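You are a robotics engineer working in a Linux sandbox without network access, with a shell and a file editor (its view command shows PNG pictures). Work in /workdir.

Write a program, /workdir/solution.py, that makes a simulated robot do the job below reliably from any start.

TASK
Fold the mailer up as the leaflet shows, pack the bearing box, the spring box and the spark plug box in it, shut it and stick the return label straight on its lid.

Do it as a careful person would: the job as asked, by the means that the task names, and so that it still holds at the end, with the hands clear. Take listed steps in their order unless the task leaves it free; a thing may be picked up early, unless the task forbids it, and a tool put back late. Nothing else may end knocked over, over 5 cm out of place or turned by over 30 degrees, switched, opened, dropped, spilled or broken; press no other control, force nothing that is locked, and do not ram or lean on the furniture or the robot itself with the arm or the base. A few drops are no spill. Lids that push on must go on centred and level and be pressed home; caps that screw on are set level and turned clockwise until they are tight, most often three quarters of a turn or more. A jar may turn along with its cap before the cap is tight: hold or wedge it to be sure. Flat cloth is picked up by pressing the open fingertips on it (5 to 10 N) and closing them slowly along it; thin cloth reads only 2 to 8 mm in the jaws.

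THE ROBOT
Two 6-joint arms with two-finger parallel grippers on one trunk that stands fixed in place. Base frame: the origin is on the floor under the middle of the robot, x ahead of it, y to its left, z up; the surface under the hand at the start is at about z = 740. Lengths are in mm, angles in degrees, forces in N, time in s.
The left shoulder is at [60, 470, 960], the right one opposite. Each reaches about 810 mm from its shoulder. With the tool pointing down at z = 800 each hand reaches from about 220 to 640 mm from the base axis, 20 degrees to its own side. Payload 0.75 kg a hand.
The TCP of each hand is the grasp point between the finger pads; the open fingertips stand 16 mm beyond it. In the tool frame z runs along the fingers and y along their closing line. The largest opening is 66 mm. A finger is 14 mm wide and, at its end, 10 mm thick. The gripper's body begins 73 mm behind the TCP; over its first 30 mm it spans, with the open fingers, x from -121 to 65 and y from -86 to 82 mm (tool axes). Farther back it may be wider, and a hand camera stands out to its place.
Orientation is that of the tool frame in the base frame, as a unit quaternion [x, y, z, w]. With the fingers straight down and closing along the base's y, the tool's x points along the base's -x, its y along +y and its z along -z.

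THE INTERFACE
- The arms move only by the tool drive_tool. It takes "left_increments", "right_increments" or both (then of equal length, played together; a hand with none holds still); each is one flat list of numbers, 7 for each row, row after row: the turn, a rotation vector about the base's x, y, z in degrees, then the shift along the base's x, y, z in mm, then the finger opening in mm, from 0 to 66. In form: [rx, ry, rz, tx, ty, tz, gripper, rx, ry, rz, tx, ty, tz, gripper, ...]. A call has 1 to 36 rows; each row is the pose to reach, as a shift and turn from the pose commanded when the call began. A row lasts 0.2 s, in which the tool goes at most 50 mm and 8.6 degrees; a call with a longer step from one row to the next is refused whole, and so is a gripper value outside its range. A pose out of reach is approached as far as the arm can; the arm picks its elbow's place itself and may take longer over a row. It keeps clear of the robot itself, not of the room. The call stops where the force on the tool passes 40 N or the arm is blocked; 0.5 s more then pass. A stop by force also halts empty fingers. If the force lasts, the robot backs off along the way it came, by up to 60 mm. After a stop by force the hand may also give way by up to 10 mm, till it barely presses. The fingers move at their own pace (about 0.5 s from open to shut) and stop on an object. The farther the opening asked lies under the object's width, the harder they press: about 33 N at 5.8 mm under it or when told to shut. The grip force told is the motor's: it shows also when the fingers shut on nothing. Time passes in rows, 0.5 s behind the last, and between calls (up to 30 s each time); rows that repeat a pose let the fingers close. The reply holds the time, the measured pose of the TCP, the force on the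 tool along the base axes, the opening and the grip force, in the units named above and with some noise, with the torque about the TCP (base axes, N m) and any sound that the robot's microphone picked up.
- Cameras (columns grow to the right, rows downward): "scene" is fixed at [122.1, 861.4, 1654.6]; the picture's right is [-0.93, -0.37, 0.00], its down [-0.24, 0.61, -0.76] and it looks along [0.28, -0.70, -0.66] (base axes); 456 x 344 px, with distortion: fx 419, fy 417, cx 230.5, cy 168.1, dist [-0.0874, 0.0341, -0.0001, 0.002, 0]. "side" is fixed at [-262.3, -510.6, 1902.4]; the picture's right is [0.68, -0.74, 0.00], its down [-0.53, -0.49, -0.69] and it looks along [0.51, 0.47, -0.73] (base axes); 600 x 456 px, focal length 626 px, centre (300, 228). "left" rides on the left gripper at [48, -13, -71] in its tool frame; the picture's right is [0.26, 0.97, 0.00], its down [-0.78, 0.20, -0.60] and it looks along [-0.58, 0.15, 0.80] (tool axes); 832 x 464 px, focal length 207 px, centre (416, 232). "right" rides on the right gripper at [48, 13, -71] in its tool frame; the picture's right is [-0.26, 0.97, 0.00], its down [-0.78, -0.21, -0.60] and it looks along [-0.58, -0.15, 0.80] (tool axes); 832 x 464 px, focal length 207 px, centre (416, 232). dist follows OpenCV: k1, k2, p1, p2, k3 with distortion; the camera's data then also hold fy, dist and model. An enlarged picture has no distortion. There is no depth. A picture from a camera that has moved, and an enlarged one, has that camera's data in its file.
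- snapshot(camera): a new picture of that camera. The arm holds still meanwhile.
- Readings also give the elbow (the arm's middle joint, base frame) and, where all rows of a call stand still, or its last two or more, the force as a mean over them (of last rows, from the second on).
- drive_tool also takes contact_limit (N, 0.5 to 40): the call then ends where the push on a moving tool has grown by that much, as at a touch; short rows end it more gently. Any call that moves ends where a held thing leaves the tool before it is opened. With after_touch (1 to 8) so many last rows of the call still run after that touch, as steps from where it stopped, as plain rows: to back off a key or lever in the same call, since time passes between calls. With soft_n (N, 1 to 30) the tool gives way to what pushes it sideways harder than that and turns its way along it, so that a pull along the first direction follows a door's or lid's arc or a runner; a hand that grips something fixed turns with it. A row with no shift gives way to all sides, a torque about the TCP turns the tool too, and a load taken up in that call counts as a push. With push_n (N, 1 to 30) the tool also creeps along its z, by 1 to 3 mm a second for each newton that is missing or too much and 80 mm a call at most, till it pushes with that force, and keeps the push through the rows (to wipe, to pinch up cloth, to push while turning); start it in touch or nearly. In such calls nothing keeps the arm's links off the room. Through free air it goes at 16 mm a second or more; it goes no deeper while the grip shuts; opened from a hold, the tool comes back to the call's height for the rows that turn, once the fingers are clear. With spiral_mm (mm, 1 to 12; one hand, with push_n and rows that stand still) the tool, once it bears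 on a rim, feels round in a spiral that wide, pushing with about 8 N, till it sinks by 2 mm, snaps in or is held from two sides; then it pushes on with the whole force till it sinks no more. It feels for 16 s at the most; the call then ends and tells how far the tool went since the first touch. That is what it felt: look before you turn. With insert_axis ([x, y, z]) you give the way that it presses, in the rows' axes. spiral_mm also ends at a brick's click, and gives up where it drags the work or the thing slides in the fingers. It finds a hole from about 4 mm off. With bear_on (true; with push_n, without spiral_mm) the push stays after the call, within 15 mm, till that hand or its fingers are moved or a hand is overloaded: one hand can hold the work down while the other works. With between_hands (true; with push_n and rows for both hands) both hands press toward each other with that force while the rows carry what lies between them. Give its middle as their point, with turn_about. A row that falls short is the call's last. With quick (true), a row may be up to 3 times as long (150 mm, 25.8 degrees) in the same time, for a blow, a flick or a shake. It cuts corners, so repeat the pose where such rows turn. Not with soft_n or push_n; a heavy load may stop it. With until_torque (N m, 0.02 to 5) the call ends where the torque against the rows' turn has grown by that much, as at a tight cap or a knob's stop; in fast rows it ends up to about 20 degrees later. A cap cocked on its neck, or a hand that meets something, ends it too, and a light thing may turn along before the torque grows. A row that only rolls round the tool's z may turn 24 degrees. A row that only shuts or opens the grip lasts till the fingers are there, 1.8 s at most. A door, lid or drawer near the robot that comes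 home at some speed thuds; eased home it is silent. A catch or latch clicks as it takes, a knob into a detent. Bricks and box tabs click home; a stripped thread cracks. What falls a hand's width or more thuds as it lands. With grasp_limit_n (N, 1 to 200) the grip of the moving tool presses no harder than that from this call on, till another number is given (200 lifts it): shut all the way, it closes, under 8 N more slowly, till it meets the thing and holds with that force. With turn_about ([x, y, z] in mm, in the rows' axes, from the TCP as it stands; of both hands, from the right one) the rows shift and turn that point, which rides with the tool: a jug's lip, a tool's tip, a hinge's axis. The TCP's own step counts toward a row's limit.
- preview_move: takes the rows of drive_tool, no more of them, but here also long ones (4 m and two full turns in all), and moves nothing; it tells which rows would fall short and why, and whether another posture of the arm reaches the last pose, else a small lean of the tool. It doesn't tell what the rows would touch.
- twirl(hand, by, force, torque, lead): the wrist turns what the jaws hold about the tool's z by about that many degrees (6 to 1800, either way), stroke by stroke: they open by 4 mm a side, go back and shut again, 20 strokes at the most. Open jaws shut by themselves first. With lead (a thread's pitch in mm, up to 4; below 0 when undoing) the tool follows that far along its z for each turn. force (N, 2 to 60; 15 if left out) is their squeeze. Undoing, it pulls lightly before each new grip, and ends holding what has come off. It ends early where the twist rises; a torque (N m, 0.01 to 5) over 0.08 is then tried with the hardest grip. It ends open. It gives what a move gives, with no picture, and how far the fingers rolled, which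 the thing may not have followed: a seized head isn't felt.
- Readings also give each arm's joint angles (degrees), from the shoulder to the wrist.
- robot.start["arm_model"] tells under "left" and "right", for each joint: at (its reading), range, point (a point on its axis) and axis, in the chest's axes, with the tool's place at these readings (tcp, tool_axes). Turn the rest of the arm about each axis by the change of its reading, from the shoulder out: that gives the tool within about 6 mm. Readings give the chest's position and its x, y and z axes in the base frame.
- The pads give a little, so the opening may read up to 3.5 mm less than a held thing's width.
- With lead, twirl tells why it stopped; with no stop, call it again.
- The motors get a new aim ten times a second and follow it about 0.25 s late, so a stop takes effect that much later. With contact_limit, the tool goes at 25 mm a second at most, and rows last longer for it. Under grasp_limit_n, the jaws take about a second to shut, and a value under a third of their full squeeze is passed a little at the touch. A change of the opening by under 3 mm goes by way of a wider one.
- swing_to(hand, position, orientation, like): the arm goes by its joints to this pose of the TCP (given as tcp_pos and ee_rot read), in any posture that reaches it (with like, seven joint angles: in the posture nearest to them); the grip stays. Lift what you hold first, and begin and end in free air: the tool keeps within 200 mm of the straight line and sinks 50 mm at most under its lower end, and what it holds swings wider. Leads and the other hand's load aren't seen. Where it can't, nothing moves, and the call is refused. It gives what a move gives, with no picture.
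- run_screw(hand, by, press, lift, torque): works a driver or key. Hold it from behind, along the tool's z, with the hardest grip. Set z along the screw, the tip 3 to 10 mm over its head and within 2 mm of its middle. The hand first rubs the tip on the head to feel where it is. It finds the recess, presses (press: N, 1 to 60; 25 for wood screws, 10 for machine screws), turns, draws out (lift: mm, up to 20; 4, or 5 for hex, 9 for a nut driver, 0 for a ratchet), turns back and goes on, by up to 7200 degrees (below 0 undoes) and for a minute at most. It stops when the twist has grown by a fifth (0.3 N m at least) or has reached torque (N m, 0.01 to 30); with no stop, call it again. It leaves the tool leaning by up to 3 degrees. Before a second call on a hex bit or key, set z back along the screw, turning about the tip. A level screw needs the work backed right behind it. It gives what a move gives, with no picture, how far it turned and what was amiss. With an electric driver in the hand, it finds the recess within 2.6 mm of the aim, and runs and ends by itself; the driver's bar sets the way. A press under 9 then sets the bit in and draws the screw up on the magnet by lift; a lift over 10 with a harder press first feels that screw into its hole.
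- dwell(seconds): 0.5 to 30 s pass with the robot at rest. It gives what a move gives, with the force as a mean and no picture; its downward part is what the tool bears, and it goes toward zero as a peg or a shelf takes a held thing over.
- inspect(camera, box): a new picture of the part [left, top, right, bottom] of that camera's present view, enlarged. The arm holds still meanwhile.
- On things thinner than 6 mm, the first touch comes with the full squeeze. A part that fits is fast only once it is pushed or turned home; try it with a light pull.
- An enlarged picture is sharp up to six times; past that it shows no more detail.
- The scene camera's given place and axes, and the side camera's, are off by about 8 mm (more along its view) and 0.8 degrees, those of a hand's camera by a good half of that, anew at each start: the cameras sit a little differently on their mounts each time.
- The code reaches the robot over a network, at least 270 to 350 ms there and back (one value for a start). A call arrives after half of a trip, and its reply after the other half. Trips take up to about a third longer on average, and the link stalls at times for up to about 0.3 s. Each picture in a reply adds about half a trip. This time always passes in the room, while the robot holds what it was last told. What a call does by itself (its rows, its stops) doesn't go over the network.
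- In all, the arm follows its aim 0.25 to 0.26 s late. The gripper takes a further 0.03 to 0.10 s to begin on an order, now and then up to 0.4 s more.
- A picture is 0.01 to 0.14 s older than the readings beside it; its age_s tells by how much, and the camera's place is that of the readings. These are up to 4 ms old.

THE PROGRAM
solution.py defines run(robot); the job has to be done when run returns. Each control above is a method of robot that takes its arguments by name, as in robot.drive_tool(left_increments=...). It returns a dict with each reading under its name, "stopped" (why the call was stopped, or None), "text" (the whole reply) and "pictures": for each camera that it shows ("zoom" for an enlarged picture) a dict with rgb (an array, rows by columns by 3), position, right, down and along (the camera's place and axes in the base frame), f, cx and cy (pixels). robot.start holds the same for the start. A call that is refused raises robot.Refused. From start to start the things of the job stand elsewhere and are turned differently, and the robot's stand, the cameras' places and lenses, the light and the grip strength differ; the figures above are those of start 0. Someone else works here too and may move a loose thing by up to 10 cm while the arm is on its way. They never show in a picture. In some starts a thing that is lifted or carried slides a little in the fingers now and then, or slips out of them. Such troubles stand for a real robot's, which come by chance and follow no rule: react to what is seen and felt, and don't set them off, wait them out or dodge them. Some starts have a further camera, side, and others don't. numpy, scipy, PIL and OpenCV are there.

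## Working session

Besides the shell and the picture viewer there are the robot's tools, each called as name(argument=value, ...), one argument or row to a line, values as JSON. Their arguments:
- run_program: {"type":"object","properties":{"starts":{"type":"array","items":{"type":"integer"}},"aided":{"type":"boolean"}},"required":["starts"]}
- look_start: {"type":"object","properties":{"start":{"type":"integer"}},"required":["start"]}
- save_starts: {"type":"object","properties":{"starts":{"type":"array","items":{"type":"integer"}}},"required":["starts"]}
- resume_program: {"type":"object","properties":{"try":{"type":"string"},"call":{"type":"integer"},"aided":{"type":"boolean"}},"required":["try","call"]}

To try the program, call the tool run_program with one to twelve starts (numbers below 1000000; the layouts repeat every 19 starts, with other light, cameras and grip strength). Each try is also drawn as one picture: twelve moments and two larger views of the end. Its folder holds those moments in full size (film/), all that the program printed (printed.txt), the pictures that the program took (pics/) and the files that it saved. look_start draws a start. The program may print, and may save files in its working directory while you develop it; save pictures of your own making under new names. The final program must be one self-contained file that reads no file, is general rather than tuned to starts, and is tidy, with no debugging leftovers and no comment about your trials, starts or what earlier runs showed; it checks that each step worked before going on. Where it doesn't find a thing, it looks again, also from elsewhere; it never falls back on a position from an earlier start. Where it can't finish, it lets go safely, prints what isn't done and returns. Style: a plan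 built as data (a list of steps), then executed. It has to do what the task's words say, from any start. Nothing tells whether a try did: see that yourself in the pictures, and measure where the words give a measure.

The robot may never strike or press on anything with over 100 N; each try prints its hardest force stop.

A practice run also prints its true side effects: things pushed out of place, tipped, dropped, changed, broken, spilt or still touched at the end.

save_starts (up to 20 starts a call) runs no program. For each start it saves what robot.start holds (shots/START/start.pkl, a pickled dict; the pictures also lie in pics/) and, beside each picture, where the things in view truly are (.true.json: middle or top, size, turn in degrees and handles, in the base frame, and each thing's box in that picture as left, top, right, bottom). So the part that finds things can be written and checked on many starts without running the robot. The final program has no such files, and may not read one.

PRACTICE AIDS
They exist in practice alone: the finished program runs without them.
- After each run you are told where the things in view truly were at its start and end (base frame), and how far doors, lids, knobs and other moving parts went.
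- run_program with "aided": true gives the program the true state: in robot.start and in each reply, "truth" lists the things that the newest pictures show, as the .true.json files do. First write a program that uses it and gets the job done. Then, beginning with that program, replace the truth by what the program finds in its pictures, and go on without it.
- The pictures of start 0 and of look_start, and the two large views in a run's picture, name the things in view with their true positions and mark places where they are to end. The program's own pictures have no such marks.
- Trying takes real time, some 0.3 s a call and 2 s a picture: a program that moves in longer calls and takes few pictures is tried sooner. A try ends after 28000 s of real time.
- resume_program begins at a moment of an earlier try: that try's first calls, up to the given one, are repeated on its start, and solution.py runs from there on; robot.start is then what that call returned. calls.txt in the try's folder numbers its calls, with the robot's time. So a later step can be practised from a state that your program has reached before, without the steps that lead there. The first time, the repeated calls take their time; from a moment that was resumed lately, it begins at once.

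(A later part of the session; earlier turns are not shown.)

```bash
cd /workdir
cp old/solution_076.py solution.py; cat w/inj.py; cat s/d_fold.py | sed -n 1,200p
```

```text
# ---- dev: really displace the mailer, keep the old belief
_K=int(re.findall(r'\d+',os.getcwd())[-1])%12
PACKAT=[28,29,30][_K%3]
PACKOFF=[(95,270),(95,315),(95,0),(95,45),(95,90),(60,135),(50,180),(60,225),(60,270),(30,300),(70,0),(20,90)][_K]
SECOND=_K in(0,2,4,8,9,11)
LABOFF=[(60,0),(90,270),(50,180),(90,315),(60,90),(90,0),(70,225),(30,45),(15,270),(60,135),(80,270),(50,315)][_K]
FLATOFF={1:(60,90),4:(60,45),7:(70,270),10:(40,180)}.get(_K)
_perform,_pick,_peel,_check,_station=Job.perform,Job.pick,Job.peel_label,Job.check_mailer,Job.station
def shifted(F,off,spin=0): return Frame(*(F.origin+polar(off[1])*off[0])[:2],F.yaw+spin)
def perform(s,st):
    s.stale=None; s.skip=False
    if s.i==5 and FLATOFF:
        old=s.mailer; s.station=lambda stage: shifted(old,FLATOFF)
        try: s.slide('back')
        except Failed as e: print('INJ fail',e)
        del s.station; print('INJ flat',f3(old),f3(s.mailer)); s.mailer=old; s.fresh=True
    if s.i==PACKAT:
        s.secure(None); old=s.mailer; s.station=lambda stage: shifted(old,PACKOFF,(_K%5-2)*5)
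        try: s.secure(('left','clamp',32,12) if PACKOFF[1]<200 else ('right','clamp')); s.carry('tray')
        except Failed as e: print('INJ fail',e)
        del s.station; s.secure(None); print('INJ pack',s.i,f3(old),f3(s.mailer),SECOND); s.mailer=old; s.fresh=True; s.skip=SECOND
    if s.i==35:
        s.secure(None); old=s.mailer; h='right' if LABOFF[1]>200 else 'left'; way=polar(LABOFF[1]); p=old.out((0,0,67)); R=aim(vec(-.35,-SIDE[h]*.4,1),-X); pull=way*5-Z*10
        try: s.go(WORLD,**{h:[Key(p+Z*70,R,0,swing=True),Key(p+Z*10),Key(p,rows=2),Key(p,push=-Z*10,rows=3),Key(push=pull,rows=2),Key(p+way*LABOFF[0],push=pull,rows=LABOFF[0]//5),Key(rows=3),Key(p+way*LABOFF[0]+Z*70)]})
        except Failed as e: print('INJ fail',e)
        s.look(); print('INJ label',f3(old),f3(s.mailer)); s.mailer=old; s.fresh=True
    _perform(s,st)
def check_mailer(s,v):
    if s.skip: s.skip=False; return
    _check(s,v)
Job.perform=perform; Job.check_mailer=check_mailer


# ---------------------------------------------------------------- folding

PRESS, CLAMP_PRESS = 26.0, 15.0
FLAP_ROOM = block((-265, 265), (-62, 74), [20])
EAR_ROOM = np.vstack([block((-288, 288), (-60, 105), [20]), block((-264, 264), (-135, 150), [20])])
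DRAG_SPOTS = [(name.format(hand), (s * x, y), bonus) for hand, s in SIDE.items() for name, x, y, bonus in (
    ('{} inner', 203, 0, 25), ('{} inner', 200, 38, 0), ('{} outer', 135, 30, 0), ('{} wing', 118, 183, 0),
    ('{} front ear', 126, -84, 0), ('front', 45, -88, 0), ('tuck', 45, 258, 0))]


def along(a, points):
    """Linear interpolation in a table of {angle: value}."""
    return vec([np.interp(a, list(points), column) for column in np.array([vec(v) for v in points.values()]).T])


class Flap:
    """A flap on a level hinge, as the flank of the shut fingers lifts it by its edge.

    panel: where the edge is; hinge: a point on the hinge; way: where the flap points when flat;
    reach: from there to the edge; stiff: the force that bends it; tilt: {angle: the hand's lean};
    camera: the side that the camera is on.
    """

    def __init__(self, panel, hinge, way, reach, stiff, tilt, camera):
        self.panel, self.hinge, self.way, self.reach = panel, vec(*hinge, CARD / 2), way, reach
        self.stiff, self.tilt, self.camera = stiff, tilt, camera

    def angle(self, angles):
        """How far round the hinge the edge has come."""
        R, t = fold_up(angles)[self.panel]
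        edge = R @ (self.hinge + self.way * self.reach) + t - self.hinge
        return np.degrees(np.arctan2(edge[2], edge @ self.way))

    def key(self, a, depth=0, gap=0, rise=0, squeeze=0, bend=0, down=0, rows=2, swing=False):
        """The edge lies `depth` up the flank; once the flap leans over, the fingertip bears on its face."""
        out, round_ = self.way * cosd(a) + Z * sind(a), Z * cosd(a) - self.way * sind(a)
        R = aim(lean(*along(a, self.tilt)), self.camera)
        flank = -np.sign(R[:, 1] @ self.way)
        over = (R[:, 1] * flank * FLANK - R[:, 2]) @ round_ < 0
        r, depth = (self.reach - depth, 0) if over else (self.reach, depth)
        return Key(self.hinge + out * r - round_ * CARD / 2 + self.way * gap + Z * rise, R, 0,
                   (round_ * bend - out * squeeze) * self.stiff - Z * down, rows,
                   (0, flank * (FINGER + FLANK * depth), -depth), swing)


LID_FLAP = Flap('left wing', (-113, 56.5), Y, 158, 1.8, {0: (-4, -8), 25: (-13, 0), 50: (-20, 12), 80: (-26, 14)}, -X + Y * 0.3)
FRONT_FLAP = Flap('front', (88, -56.5), -Y, 63, 4.5, {0: (0, 10), 34: (3, 8), 60: (9, 5), 100: (18, -5)}, X)
FRONT_WALL = Flap('front', (45, -56.5), -Y, 63, 4.5,
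                  {45: (-10, 3), 75: (-15, 0), 100: (-15, -11), 125: (-15, -24), 151: (-20, -32)}, -X)
SIDE_FLAP = {hand: Flap(f'{hand} inner', (s * 169.7, -2), s * X, 63.3, 2.5, {0: (-s * 9, 0), 52: (-s * 7, 0)}, Y)
             for hand, s in SIDE.items()}


class Holding(Watching):
    """One hand keeps the mailer in place while the other works. A hold is (hand, the way to hold, its details)."""

    def press(self, hand, spot, tilt, camera):
        """Press the blank to the table at this spot."""
        body, p = lean(*tilt), vec(*spot, CARD + 1.5)
        R = aim(body, camera)
        return [Key((SIDE[hand] * 190, -25, 110), R, 0, swing=True), Key(p + body * 80 + Z * 8), Key(p + Z * 8),
                Key(p, rows=2), Key(p, push=-Z * PRESS, rows=3)]

    def clamp(self, hand, x=42, tilt=36):
        """Take the front wall in the jaws and press the tray to the table with it."""
        s = SIDE[hand]
        body = lean(s * tilt, 0)
        p, R = vec(s * x, -56.5, 45), aim(body, -s * X)
        return [Key((s * 190, -100, 150), R, 44, swing=True), Key(p + body * 70 - Y * 44), Key(p + body * 50 - Y * 4),
                Key(p - Y * 4), Key(p, grip=0, rows=5), Key(rows=2), Key(push=-Z * CLAMP_PRESS, rows=3)]

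    def steady(self, hand):
        """Press on top of a side wall, clear of the lid and its wing."""
        s = SIDE[hand]
        p, R = vec(s * 101, 0, 68), aim(lean(s * 38, 0), -s * X)
        return [Key(p + (s * 90, -20, 80), R, 0, swing=True), Key(p + (s * 8, 0, 25)), Key(p + Z * 3, rows=3),
                Key(p, push=(-s * 4, 0, -24), rows=4)]

    def let_go(self):
        if not self.held:
            return
        (hand, how, *_), self.held = self.held, None
        s, (p, R) = SIDE[hand], self.where(hand)
        if how == 'clamp':
            keys = [Key(rows=3), Key(grip=24, rows=3), Key(p - R[:, 2] * 50, rows=4), Key(p - R[:, 2] * 70 - Y * 44),
                    Key((s * 190, -100, 150))]
        else:
            keys = [Key(rows=2), Key(p + Z * 12, rows=2), Key(p + Z * 12 - R[:, 2] * 80), Key((s * 190, -25, 140))]
        self.go(**{hand: keys})

    def hand_over(self, hold):
        """Press with the other hand before letting go: with its lid half raised, the blank easily tips over."""
        hand, _, *details = hold
        self.go(**{hand: self.press(hand, *details)})
        self.let_go()
        self.held = hold

    def secure(self, hold):
        """Have the mailer held this way or not at all, and know where it is."""
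        if self.held and hold and hold[:2] == (OTHER[self.held[0]], 'press'):
            self.hand_over(hold)
        if hold != self.held or hold and self.m.astray(hold[0]) > 8:
            self.let_go()
        if not self.fresh:
            self.look()
        if hold != self.held:
            (hand, how, *details), before = hold, self.mailer
            self.held = hold
            self.go(**{hand: getattr(self, how)(hand, *details)})
            self.look()
            if not self.mailer.near(before, 10, 6):
                raise Failed('the mailer has moved')
            if how == 'clamp' and self.m.opening(hand) > 8:
                raise Failed('the front wall is not between the jaws')

    def both(self, hand, keys, inward=0):
        """Play these keys while the holding hand takes up their sideways push."""
        press = Z * self.m.arms[OTHER[hand]].push[2] + inward
        self.go(**{hand: keys, OTHER[hand]: [Key(push=press - k.push * (0.8, 0.8, 0), rows=k.rows) for k in keys]})


class Sliding(Holding):
    """Moving the blank over the table."""

    def station(self, stage):
        """Where the mailer is to lie at a stage of the work: within reach, and clear of the leaflet and the feeder."""
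        x, y, yaw = (355, 50, -69) if stage in ('back', 'front') else (370, 20, -92)
        while stage == 'back' and x > 280 and self.leaflet.into(Frame(x, y, yaw).out(PANELS['tuck'][3]))[:, 1].max() > -18:
            x -= 5
        needed = filled([EAR_ROOM if stage == 'ears' else FLAP_ROOM])
        while y < 130 and distance(Frame(x, y, yaw).out(needed), self.feeder()) < 8:
            y += 5
        return Frame(x, y, yaw)

    def glide(self, goal, part, steps):
        """The blank's places on this part of the way to the goal, as it turns about its middle."""
        a, b, spin = self.mailer.moved(y=50), goal.moved(y=50), wrap(goal.yaw - self.mailer.yaw)
        return [Frame(*(a.origin + (b.origin - a.origin) * t)[:2], a.yaw + spin * t).moved(y=-50)
                for t in np.linspace(0, part, steps)]

    def standing(self, height=12):
        """The panels that stand this high over the table, as convex bodies."""
        slabs = [np.vstack([outline - Z * CARD / 2, outline + Z * CARD / 2]) @ R.T + t
                 for outline, (R, t) in zip(OUTLINES, fold_up(self.angles).values())]
        return [slab for slab in slabs if slab[:, 2].max() > height]

    def drag_spot(self, hand, places):
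        """The path of the flat spot farthest to this hand's side that it can follow along these places, and its axes."""
        placed, out = fold_up(self.angles), -SIDE[hand]
        paths = [(np.array([place.out((*spot, CARD + 3.5)) for place in places]), bonus) for name, spot, bonus in DRAG_SPOTS
                 if (placed[name][0] @ (*spot, 0) + placed[name][1])[2] < 4]
        standing = self.standing()
        for path, _ in sorted(paths, key=lambda option: -min(out * option[0][:, 1]) - option[1])[:6]:
            marks = [(path[i] + Z * z, places[i]) for i, z in ((0, 90), (0, 0), (len(path) // 2, 0), (-1, 0), (-1, 90))]
            for tilt, camera in (((0, 25), -X), ((0, 25), X), ((-22, 0), -out * Y), ((-18, 0), out * Y),
                                 ((14, 20), -X), ((26, 24), -X - out * Y / 2), ((-6, 3), -X)):
                R = aim(lean(tilt[0], out * tilt[1]), camera)
                if (all(self.room(hand, p, R, 0, map(place.out, standing)) > 6 for p, place in marks)
                        and self.m.can(hand, WORLD, [Key(marks[0][0], R, swing=True), *(Key(p) for p, _ in marks)])):
                    return path, R
        return None

    def drag(self, goal):
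        """Slide the blank under two fingertips, as far toward the goal as they can take it in one go."""
        spin, shift = abs(wrap(goal.yaw - self.mailer.yaw)), np.linalg.norm(goal.origin - self.mailer.origin)
        for part in min(1.15, 60 / (spin + 1)) * 0.8 ** np.arange(10):
            places = self.glide(goal, part, int(part * np.hypot(shift / 4.5, spin / 1.3)) + 3)
            left, right = (self.drag_spot(hand, places) for hand in HANDS)
            if left and right and min(left[0][:, 1] - right[0][:, 1]) > 215:
                break
        else:
            raise Failed('no two spots of the blank are in reach')
        keys = {}
        for hand, (path, R) in zip(HANDS, (left, right)):
            pulls = [Key(b, push=unit(b - a + 1e-6) * 6.6 - Z * 12, rows=1) for a, b in zip(path, path[1:])]
            keys[hand] = [Key(path[0] + Z * 90, R, 0, swing=True), Key(path[0] + Z * 10, rows=4), Key(path[0], rows=2),
                          Key(path[0], push=-Z * 12, rows=3), *pulls, Key(push=pulls[-1].push, rows=2), Key(rows=3),
                          Key(path[-1] + Z * 90)]
        self.go(WORLD, **keys)
        self.mailer = self.glide(goal, part * 0.85, 2)[-1]

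    def lies_at(self, goal):
        miss = goal.origin - self.mailer.origin
        return abs(miss[0]) < 8 and abs(miss[1]) < 10 and abs(wrap(goal.yaw - self.mailer.yaw)) < 3.5

    def slide(self, stage):
        goal = self.station(stage)
        for _ in range(12):
            if self.lies_at(goal):
                return
            self.drag(goal)
            self.look()
        raise Failed('the blank does not slide into place')

    def carry(self, stage):
        """Move the tray by the wall that is in the jaws."""
        goal, hand = self.station(stage), self.held[0]
        for _ in range(3):
```

```bash
cd /workdir; cat s/e_pack.py; grep -h INJ runs/077_start*/printed.txt | grep label
```

```text
# ---------------------------------------------------------------- packing and shutting

SLOTS = {'bearing box': (-41, 7, 0), 'spring box': (45, -7, 0), 'spark plug box': (4, 0, 7)}
PACKING_LEAN, ANY_LEAN = [-16], [-33, -16, 0, 16, 30]


def grip_point(name):
    return Z * (BOXES[name][2] - 12)


def grip_opening(name):
    return min(66, BOXES[name][1] + 26)


class Packing(Folding):
    """The left hand moves the boxes. A grip is the tool's axes in the box's frame, whose x runs along the box."""

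    def other_boxes(self, name):
        return [place.out(box_body(other)) for other, place in self.boxes.items() if other != name]

    def in_tray(self, name):
        return (abs(self.mailer.into(self.boxes[name].origin)[:2]) < (85, 42)).all() and bool(self.locked)

    def grip_room(self, name, place, grip):
        """How much room the left arm has to come down on a box that lies at this place."""
        p, R = place.out(grip_point(name)), place.R @ grip
        marks = [p - R[:, 2] * 100, p]
        if not self.m.can('left', WORLD, [Key(marks[0], R, swing=True, rows=1), *map(Key, marks)]):
            return -1
        others = self.other_boxes(name) + [self.mailer.out(slab) for slab in self.standing()]
        return min(self.room('left', mark, R, grip_opening(name), others) for mark in marks)

    def best_grip(self, name, place, leans):
        """The grip with the most room, and that room."""
        length, width, _ = BOXES[name]
        options = [(turn(Z * a) @ aim(lean(tilt, 0), X), abs(tilt) / 20)
                   for a in range(0, 360, 90 if length == width else 180) for tilt in leans]
        rated = [(grip, self.grip_room(name, place, grip), cost) for grip, cost in options]
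        return max(rated, key=lambda option: min(option[1], 18) - option[2] + option[1] / 100)[:2]

    def seek(self, name):
        """Look for a box all over the table."""
        x, y, _ = self.mailer.origin
        self.find_box(name, self.overview() + self.shoot_from(left=(480, 330, 330, 0, (560, 260)), right=FAR_EYES[0])
                      + self.shoot_from(left=(x - 40, y + 60, 330, -90, (x, y + 60))))

    def sight(self, name, place, slack):
        """Where the box is, if the left hand sees it near this place; else the hand draws back and it is sought."""
        try:
            seen = self.find_box(name, self.shoot('left'))
        except Failed:
            seen = 0
        shift = place.into(self.boxes[name].origin)[:2]
        spin = wrap(self.boxes[name].yaw - place.yaw, 90 if name == 'bearing box' else 180)
        if seen > 0.5 and np.linalg.norm(shift) < slack and abs(spin) < slack:
            return place.moved(*shift, spin)
        self.go(WORLD, left=[Key(self.m.arms['left'].tips()[0] - self.m.arms['left'].tips()[1][:, 2] * 50)])
        if seen <= 0.5:
            self.seek(name)
        return None

    def fetch(self, name):
        """Draw a box that is hard to grip to a better place, under one fingertip."""
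        start, corners, others = self.boxes[name], filled([box_body(name)]), self.other_boxes(name)
        about = [*others, self.leaflet.out(LEAFLET), *map(self.mailer.out, self.standing(0))]
        inward, top, options = unit((SHOULDER['left'] - start.origin) * (1, 1, 0)), Z * (BOXES[name][2] + 3), []
        for way, far in itertools.product(map(polar, range(90, 271, 30)), (45, 80)):
            places = [Frame(*(start.origin + way * d)[:2], start.yaw) for d in np.linspace(12, far, 5)]
            if min(distance(place.out(corners), about) for place in places) > 6:
                options += [(self.best_grip(name, places[-1], ANY_LEAN)[1], way, far)]
        for _, way, far in sorted(options, key=lambda option: -option[0]):
            for R in (aim(inward * sind(tilt) + Z * cosd(tilt), inward) for tilt in (20, 32, 44)):
                p = start.origin + top - way * 5
                marks = [p - R[:, 2] * 100, p, p + way * far, p + way * far - R[:, 2] * 100]
                if (min(self.room('left', mark, R, 0, others) for mark in marks) > 6
                        and self.m.can('left', WORLD, [Key(marks[0], R, swing=True), *map(Key, marks)])):
                    return self.draw(name, p - start.origin, R, way, far)

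    def draw(self, name, p, R, way, far):
        self.go(WORLD, left=[Key(self.boxes[name].origin + p - R[:, 2] * 100, R, 66, swing=True)])
        place = self.sight(name, self.boxes[name], 15)
        if place:
            p, pull = place.origin + p, way * 4 - Z * 7
            self.go(WORLD, left=[Key(p + Z * 12, grip=0), Key(p, rows=2), Key(p, push=-Z * 7, rows=3), Key(push=pull, rows=2),
                                 Key(p + way * far, push=pull, rows=far // 5), Key(rows=3), Key(p + way * far + Z * 15),
                                 Key(p + way * far - R[:, 2] * 100, grip=66)])
            self.find_box(name, self.shoot('left'))

    def pick(self, name, leans):
        """Lift a box; tells the grip."""
        p, opening = grip_point(name), grip_opening(name)
        for _ in range(5):
            place = self.boxes[name]
            grip, room = self.best_grip(name, place, leans)
            if room < 2:
                raise Failed(f'the {name} is out of reach')
            self.go(place, left=[Key(p - grip[:, 2] * 100, grip, 66, swing=True)])
            place = self.sight(name, place, 15)
            if place:
                self.go(place, left=[Key(p - grip[:, 2] * 30 + Z * 5, grip)])
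                place = self.sight(name, place, 6)
            if place:
                break
        else:
            raise Failed(f'the {name} is not clearly seen')
        self.go(place, left=[Key(p - grip[:, 2] * 25, grip, opening, rows=2), Key(p, rows=3), Key(p, grip=0, rows=4), Key(rows=2)])
        self.check_grip(name)
        self.loads['left'] = name, grip
        self.go(place, True, left=[Key(p + Z * 20, rows=2), Key(p - grip[:, 2] * 70 + Z * 20)])
        self.check_grip(name)
        return grip

    def grips(self, name):
        return -6 < self.m.opening('left') - BOXES[name][1] < 4

    def check_grip(self, name):
        if not self.grips(name):
            raise Failed(f'the {name} is not between the jaws')

    def set_down(self, place):
        name, grip = self.loads['left']
        p = grip_point(name)
        self.go(place, True, left=[Key(p - grip[:, 2] * 70 + Z * 20, grip, swing=True), Key(p + Z * 20), Key(p + Z, rows=3)])
        self.check_grip(name)
        del self.loads['left']
        self.go(place, left=[Key(grip=grip_opening(name), rows=3), Key(rows=1), Key(p - grip[:, 2] * 30), Key(p - grip[:, 2] * 100, grip=66)])
        self.find_box(name, self.shoot('left'))

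    def put_back(self):
        """A box that is still between the jaws goes back to where it was taken from."""
        name, p = self.loads['left'][0], self.m.arms['left'].tips()[0]
        if self.grips(name):
            self.go(WORLD, True, left=[Key((p[0], y, max(p[2], TABLE + 105))) for y in (p[1], max(p[1], 320))])
            self.set_down(self.boxes[name])
        self.loads.pop('left', None)

    def sweep(self):
        """Convex bodies round all places that the blank and the hands at work on it will pass."""
        blank = np.vstack(OUTLINES)
        parts = [place.out(blank) for place in [*self.glide(self.station('back'), 1, 9), self.station('ears')]]
        parts += [self.station(stage).out(np.vstack([blank, room])) for stage, room in (('front', FLAP_ROOM), ('tray', EAR_ROOM))]
        return [np.vstack([corners - Z * 80, corners + Z * 80]) for corners in parts]

    def well_placed(self, name, place, zone, room=5):
        return ((not zone or distance(place.out(filled([box_body(name)])), zone) > 15 + room)
                and self.best_grip(name, place, PACKING_LEAN)[1] > room)

    def set_aside(self, name, zone=()):
        """Unless a box lies clear of the zone and can be gripped for packing, move it to the nearest place where it does."""
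        if self.tries:
            self.seek(name)
        for _ in range(3):
            if not self.in_tray(name) and self.best_grip(name, self.boxes[name], ANY_LEAN)[1] < 8:
                self.fetch(name)
        if self.in_tray(name) or self.well_placed(name, self.boxes[name], zone):
            return
        grip = self.pick(name, ANY_LEAN)
        start, corners, others = self.boxes[name], filled([box_body(name)]), self.other_boxes(name)

        def gap(place):
            return distance(place.out(corners), others)
        places = [Frame(*p) for p in itertools.product(range(320, 590, 25), range(360, 536, 25), range(0, 360, 45))
                  if p[1] <= max(460, self.leaflet.origin[1] + 430)]
        for place in sorted(places, key=lambda place: np.linalg.norm(place.origin - start.origin) - 5 * min(gap(place), 60)):
            if (gap(place) > 22 and self.leaflet.into(place.out(corners))[:, 1].min() > -430
                    and self.grip_room(name, place, grip) > 7 and self.well_placed(name, place, zone, 10)):
                return self.set_down(place)
        raise Failed(f'there is no room for the {name}')

    def make_room(self, name):
        self.set_aside(name, self.sweep())

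    def pack(self, name):
        """Lower a box into the tray, allowing for how far it has slid in the jaws."""
        self.set_aside(name)
        if self.in_tray(name):
            return
        self.pick(name, PACKING_LEAN)
        (x, tilt, drop), width = SLOTS[name], BOXES[name][1]
        R = turn(Y * tilt) @ turn(Z * 90) @ aim(lean(PACKING_LEAN[0], 0), X)
        p, above = vec(x, 4, CARD + drop + abs(sind(tilt)) * width / 2) + grip_point(name), vec(x / 2, -4, 105)
        self.go(None, True, left=[Key((-300, -50, 130), R, swing=True)], right=[self.parked('right')])
        self.check_mailer(self.shoot('right'))
        self.go(None, True, left=[Key(above)])
        views = self.shoot('left', 'right')
        self.check_mailer(views[1:])
        self.check_grip(name)
        held = self.mailer.moved(*above[:2], 90, above[2] - grip_point(name)[2])
        found, seen = measure(views[:1], name, box_body(name) @ turn(X * tilt).T, held)
        p -= Y * held.into(found.origin)[0] * (seen > 0.25)
        self.go(None, True, left=[Key(p + (-x / 10, 0, 25)), Key(p, rows=4)])
        del self.loads['left']
        self.go(left=[Key(rows=1), Key(grip=width + 7, rows=3), Key(rows=1), Key(p + (-x / 8, 0, 30), rows=3), Key(above), Key(grip=66, rows=3)])
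        self.find_box(name, self.shoot('left'))
        self.go(left=[Key((-250, -40, 130))])
        if not self.in_tray(name):
            raise Failed(f'the {name} is not in the tray')


class Shutting(Packing):
    """The lid goes down with its wings and its tuck inside."""

    def fold_wing(self, hand):
        s, wing = SIDE[hand], f'{hand} wing'
        poses = {0: (1, 27, -4), 80: (-15, 42, -5), 156: (-25, 36, -15)}

        def key(a, gap=0, **how):
            flex = 0 if gap else 6 * cosd(a) * min(a / 15, 1)
            return self.bear(wing, {**self.angles, 'lid': self.angles['lid'] + flex, wing: a}, (s * 132, 176),
                             slant(*along(a, poses), s), gap, force=3, **how)
        self.push_over(hand, key, self.angles[wing], 146)

    def crease_tuck(self):
        """Slip the jaws over the tuck and turn them about its hinge."""
        def key(a, grip, back=0, rows=2, swing=False):
            Rf, tf = fold_up({**self.angles, 'tuck': a})['tuck']
            body = Rf @ polar(122 - a * 0.15)
            return Key(Rf @ vec(22, 240, CARD / 2) + tf + body * back, aim(body, -X), grip, rows=rows, swing=swing)
        rest = self.angles['tuck']
        self.go(left=[key(rest, 44, 75, None, True), key(rest, 44, rows=5), key(rest, 7, rows=3)]
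                + [key(a, 7) for a in np.linspace(rest, 94, 11)])
        self.m.wait(6)
        self.go(left=[key(a, 7, rows=1) for a in np.linspace(88, 52, 8)] + [key(52, 30, rows=3), key(52, 30, 75, 4)])

    def tuck_key(self, lid, tuck, reach, force, tilt, grip, side=0, gap=0, rows=2):
        """The front fingertip bears on the tuck, `reach` from its hinge; the other one stands over the lid."""
        back = np.interp(tuck, (75, 95), (91, 84.5))
        Rf, tf = fold_up({'back': back, 'lid': lid + 90 - back, 'tuck': tuck})['tuck']
        R, normal = aim(lean(side, tilt), -X), Rf[:, 2]
        front = -np.sign(R[1, 1])
        edge = vec(5 * np.tanh(8 * normal @ R[:, 0]), front * (grip / 2 + 7 * np.clip(front * 8 * normal @ R[:, 1], 0, 1)), 0)
        return Key(Rf @ vec(np.interp(lid, (0, 50), (20, 42)), 229.5 + reach, -gap) + tf, R, grip, normal * force, rows, edge)

    def lid_key(self, lid, tilt, grip, force=1, drag=0, gap=0, rows=2):
        """The rear fingertip bears on the lid."""
        Rf, tf = fold_up({'back': 86, 'lid': lid + 4})['lid']
        R = aim(lean(-22, tilt), -X)
        return Key(Rf @ vec(42, 204, -gap) + tf, R, grip, Rf[:, 2] * force + Rf[:, 1] * drag, rows, (0, np.sign(R[1, 1]) * grip / 2, 0))

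    def shut(self):
        """With the jaws astride the corner of lid and tuck, bring the tuck down behind the front wall; press the lid home."""
        lid, tuck = self.angles['back'] + self.angles['lid'] - 90, self.angles['tuck']
        start = self.tuck_key(lid, tuck, 35, 0, 5, 66, -28, gap=15, rows=None)
        self.go(left=[Key(start.p + (0, -25, 45), start.R, 66, at=start.at, swing=True), start])
        path = [(lid, tuck, 35, 0, 5, 66, -28), (13, 64, 35, 2.5, 0, 66, -26), (30, 74, 34, 3.5, -12, 66, -24),
                (45, 90, 33, 5, -24, 48, -22), (55, 107, 33, 6, -30, 37, -22), (69, 103, 32, 4.5, -28, 37, -22)]
        self.both('left', [self.tuck_key(*row) for a, b in zip(path, path[1:]) for row in np.linspace(a, b, 4)[1:]], -4 * X)
        self.both('left', [self.lid_key(71, -12, 44, rows=3), self.lid_key(74, -5, 66, rows=3)]
                  + [self.lid_key(a, -5, 66, 3) for a in (79, 84, 89)] + [self.lid_key(91, -5, 66, 12, 5, rows=4)], -4 * X)
        self.m.wait(15)
        self.both('left', [self.lid_key(90, -5, 66, 0, gap=gap) for gap in (0, 10, 60)], -4 * X)
INJ label [369.6  80.1 -91.6] [418.9  79.5 -99.4]
INJ label [369.4  19.7 -91.7] [371.  -66.1 -91.4]
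INJ label [369.3  29.  -91.4] [321.6  27.2 -90.5]
INJ label [366.6  20.3 -90.6] [428.4 -39.1 -89.5]
INJ label [371.5  24.4 -88.6] [372.6  81.8 -88.7]
INJ label [372.9  23.3 -90.8] [ 451.7   21.2 -101. ]
INJ label [368.4  26.1 -89.7] [320.8 -20.  -90.1]
INJ label [369.7  67.3 -92.1] [391.5  87.3 -92.5]
INJ label [368.8  22.9 -90.4] [369.3   9.1 -90.5]
INJ label [376.2  -4.8 -83.8] [337.   32.7 -83.7]
INJ label [371.8  20.8 -90.9] [373.  -55.5 -90.6]
INJ label [360.6  42.3 -97.2] [397.5   9.7 -95.7]
```

```bash
cd /workdir; for k in 120 121 122 123 124 125 126 127 128 129 130 131; do echo -n "$k: "; sed -n '/^== 35/,$p' runs/077_start$k/log.txt | grep look | sed -E 's/.*(front=[0-9]+ back=[0-9]+ lid=[0-9]+ tuck=[0-9]+).*/\1/' | sed -n '1p;2p;$p' | tr '\n' '|'; echo; done; cat w/t16.py; cat s/x_dry.py | head -60
```

```text
120: front=90 back=92 lid=92 tuck=86|front=94 back=86 lid=95 tuck=80|front=95 back=85 lid=98 tuck=78|
121: front=89 back=91 lid=93 tuck=85|front=89 back=91 lid=93 tuck=84|front=89 back=91 lid=93 tuck=85|
122: front=89 back=92 lid=93 tuck=86|front=90 back=91 lid=92 tuck=86|front=88 back=91 lid=93 tuck=85|
123: front=89 back=93 lid=90 tuck=88|front=88 back=91 lid=91 tuck=88|front=90 back=91 lid=91 tuck=87|
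124: front=90 back=92 lid=92 tuck=86|front=89 back=92 lid=93 tuck=85|front=88 back=92 lid=92 tuck=85|
125: front=89 back=92 lid=92 tuck=86|front=88 back=86 lid=94 tuck=80|front=90 back=88 lid=94 tuck=82|
126: front=90 back=92 lid=92 tuck=85|front=90 back=91 lid=90 tuck=85|front=90 back=91 lid=93 tuck=84|
127: front=89 back=92 lid=92 tuck=85|front=87 back=91 lid=93 tuck=84|front=90 back=91 lid=93 tuck=85|
128: front=88 back=92 lid=91 tuck=86|front=88 back=92 lid=92 tuck=86|front=88 back=92 lid=92 tuck=86|
129: front=89 back=92 lid=92 tuck=87|front=89 back=91 lid=93 tuck=87|front=89 back=92 lid=92 tuck=86|
130: front=91 back=89 lid=95 tuck=83|front=89 back=89 lid=95 tuck=82|front=89 back=89 lid=96 tuck=82|
131: front=91 back=91 lid=86 tuck=89|front=90 back=91 lid=87 tuck=89|front=91 back=89 lid=91 tuck=85|
exec(open('/workdir/w/dry.py').read())
import copy as cp
k=int(sys.argv[1]); steps=list(map(int,sys.argv[2:]))
j=DryJob(k); plan=make_plan(); j.m.limit=-99
def f3(F): return np.r_[F.origin[:2],F.yaw]
for i,st in enumerate(plan):
    if i==0: j.errors=True; continue
    st.tries=1; j.step=st
    if i in steps:
        out=[]
        for d in (50,100):
          for a in range(0,360,45):
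            j2=cp.deepcopy(j); j2.m.shots=[]; j2.m.robot=Rb
            try:
                if j2.held!=st.hold or not st.hold: j2.let_go()
                else: out=['held']; break
                j2.mailer=Frame(*(j2.mailer.origin+polar(a)*d)[:2],j2.mailer.yaw); j2.fresh=False
                j2.attempt(st,False); 
            except Failed as e: out.append(f'{d}@{a} {str(e)[4:]}')
        print(i,st.what,f3(j.mailer),out,flush=True)
    j.perform(st); j.m.shots=[]
# offline checker
import pickle,sys
sys.path.insert(0,'/workdir/w')
from lay import layout
np.set_printoptions(precision=1, suppress=True, linewidth=200)
SAMP={n:pave(p[3],6) for n,p in PANELS.items()}
_G={}
PN=['fing','fing','rail','cube','d405','wrist']
def gmodel(g):
    g=round(g/4)*4
    if g not in _G:
        out=[]
        for V in gripper_parts(g):
            H=ConvexHull(V); E={tuple(sorted((s[i],s[i-1]))) for s in H.simplices for i in range(3)}
            P=np.array([V[a]+(V[b]-V[a])*t for a,b in E for t in np.linspace(0,1,int(np.linalg.norm(V[a]-V[b])/14)+2)])
            out.append((np.unique(H.equations.round(5),axis=0),P,V))
        _G[g]=out
    return _G[g]
def dd(P,E): return (P@E[:,:3].T+E[:,3]).max(1).min()
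def clear(state,M,angles,obst={},moving=HANDS):
    out={}; placed=fold_up(angles); W={}
    cards={n:M.out(SAMP[n]@R.T+t) for n,(R,t) in placed.items()}
    for h,(q,g) in state.items():
        p,R,pts,_=chain(h,q); p=p+R[:,2]*TIP; W[h]=(p,R,gmodel(g),pts); out[h,'joint','limit']=leeway(q)
    for h,(p,R,G,pts) in W.items():
        loc={n:(P-p)@R for n,P in cards.items()}
        for (E,P,V),pn in zip(G,PN):
            def put(k,d): out[h,pn,k]=min(d,out.get((h,pn,k),1e9))
            c=V.mean(0); r=np.linalg.norm(V-c,axis=1).max()+25
            for n,L in loc.items():
                if pn=='fing' and cards[n][:,2].max()<TABLE+4: continue
                L=L[((L-c)**2).sum(1)<r*r]
                if len(L): put(n,dd(L,E)-1.5)
            Q=p+P@R.T
            if pn!='fing': put('table',Q[:,2].min()-TABLE)
            if h in moving:
                for n,E2 in obst.items(): put(n,dd(Q,E2))
            if h=='left' and 'right' in W:
                p2,R2,G2,pts2=W['right']
                if np.linalg.norm(p2-p)>420: continue
                L=(Q-p2)@R2
                for (E2,P2,V2),pn2 in zip(G2,PN):
                    put('R'+pn2,max(dd(L,E2),-99)); put('R'+pn2,dd((p2+P2@R2.T-p)@R,E))
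        F=pts[2]+(pts[3]-pts[2])*np.linspace(0,1,8)[:,None]
        out[h,'arm','platform']=np.maximum(F[:,0]-178,F[:,2]-836).min()-42
    return out
def picture(state,M,angles,s=.75):
    views=[(X,-Y,Z),(X,-Z,-Y),(Y,-Z,X)]; ims=[]
    for k,(a,b,d) in enumerate(views):
        im=np.full((int((480 if k==0 else 330)*s),int(620*s),3),255,np.uint8); o=np.array([310,300 if k<2 else 300])*s
        items=[(p[3]@R.T+t,(90,150,200)) for (n,p),(R,t) in zip(PANELS.items(),fold_up(angles).values())]
        items.append((M.into(block((100,178),(-300,400),(773,836))),(200,200,200)))
        for h,(q,g) in state.items():
            p,R=forward(h,q); p=p+R[:,2]*TIP
            items+=[(M.into(p+V@R.T),(90,200,90) if h=='left' else (220,140,110)) for V in gripper_parts(g)]
        for P,c in sorted(items,key=lambda i:(i[0]@d).mean()):
            uv=(np.c_[P@a,P@b]*s+o).astype(np.int32)
            if c!=(90,150,200): uv=cv2.convexHull(uv)
            ov=im.copy(); cv2.fillPoly(ov,[uv],c); im=cv2.addWeighted(ov,.55,im,.45,0); cv2.polylines(im,[uv],True,(0,0,0),1)
        ims.append(im)
```

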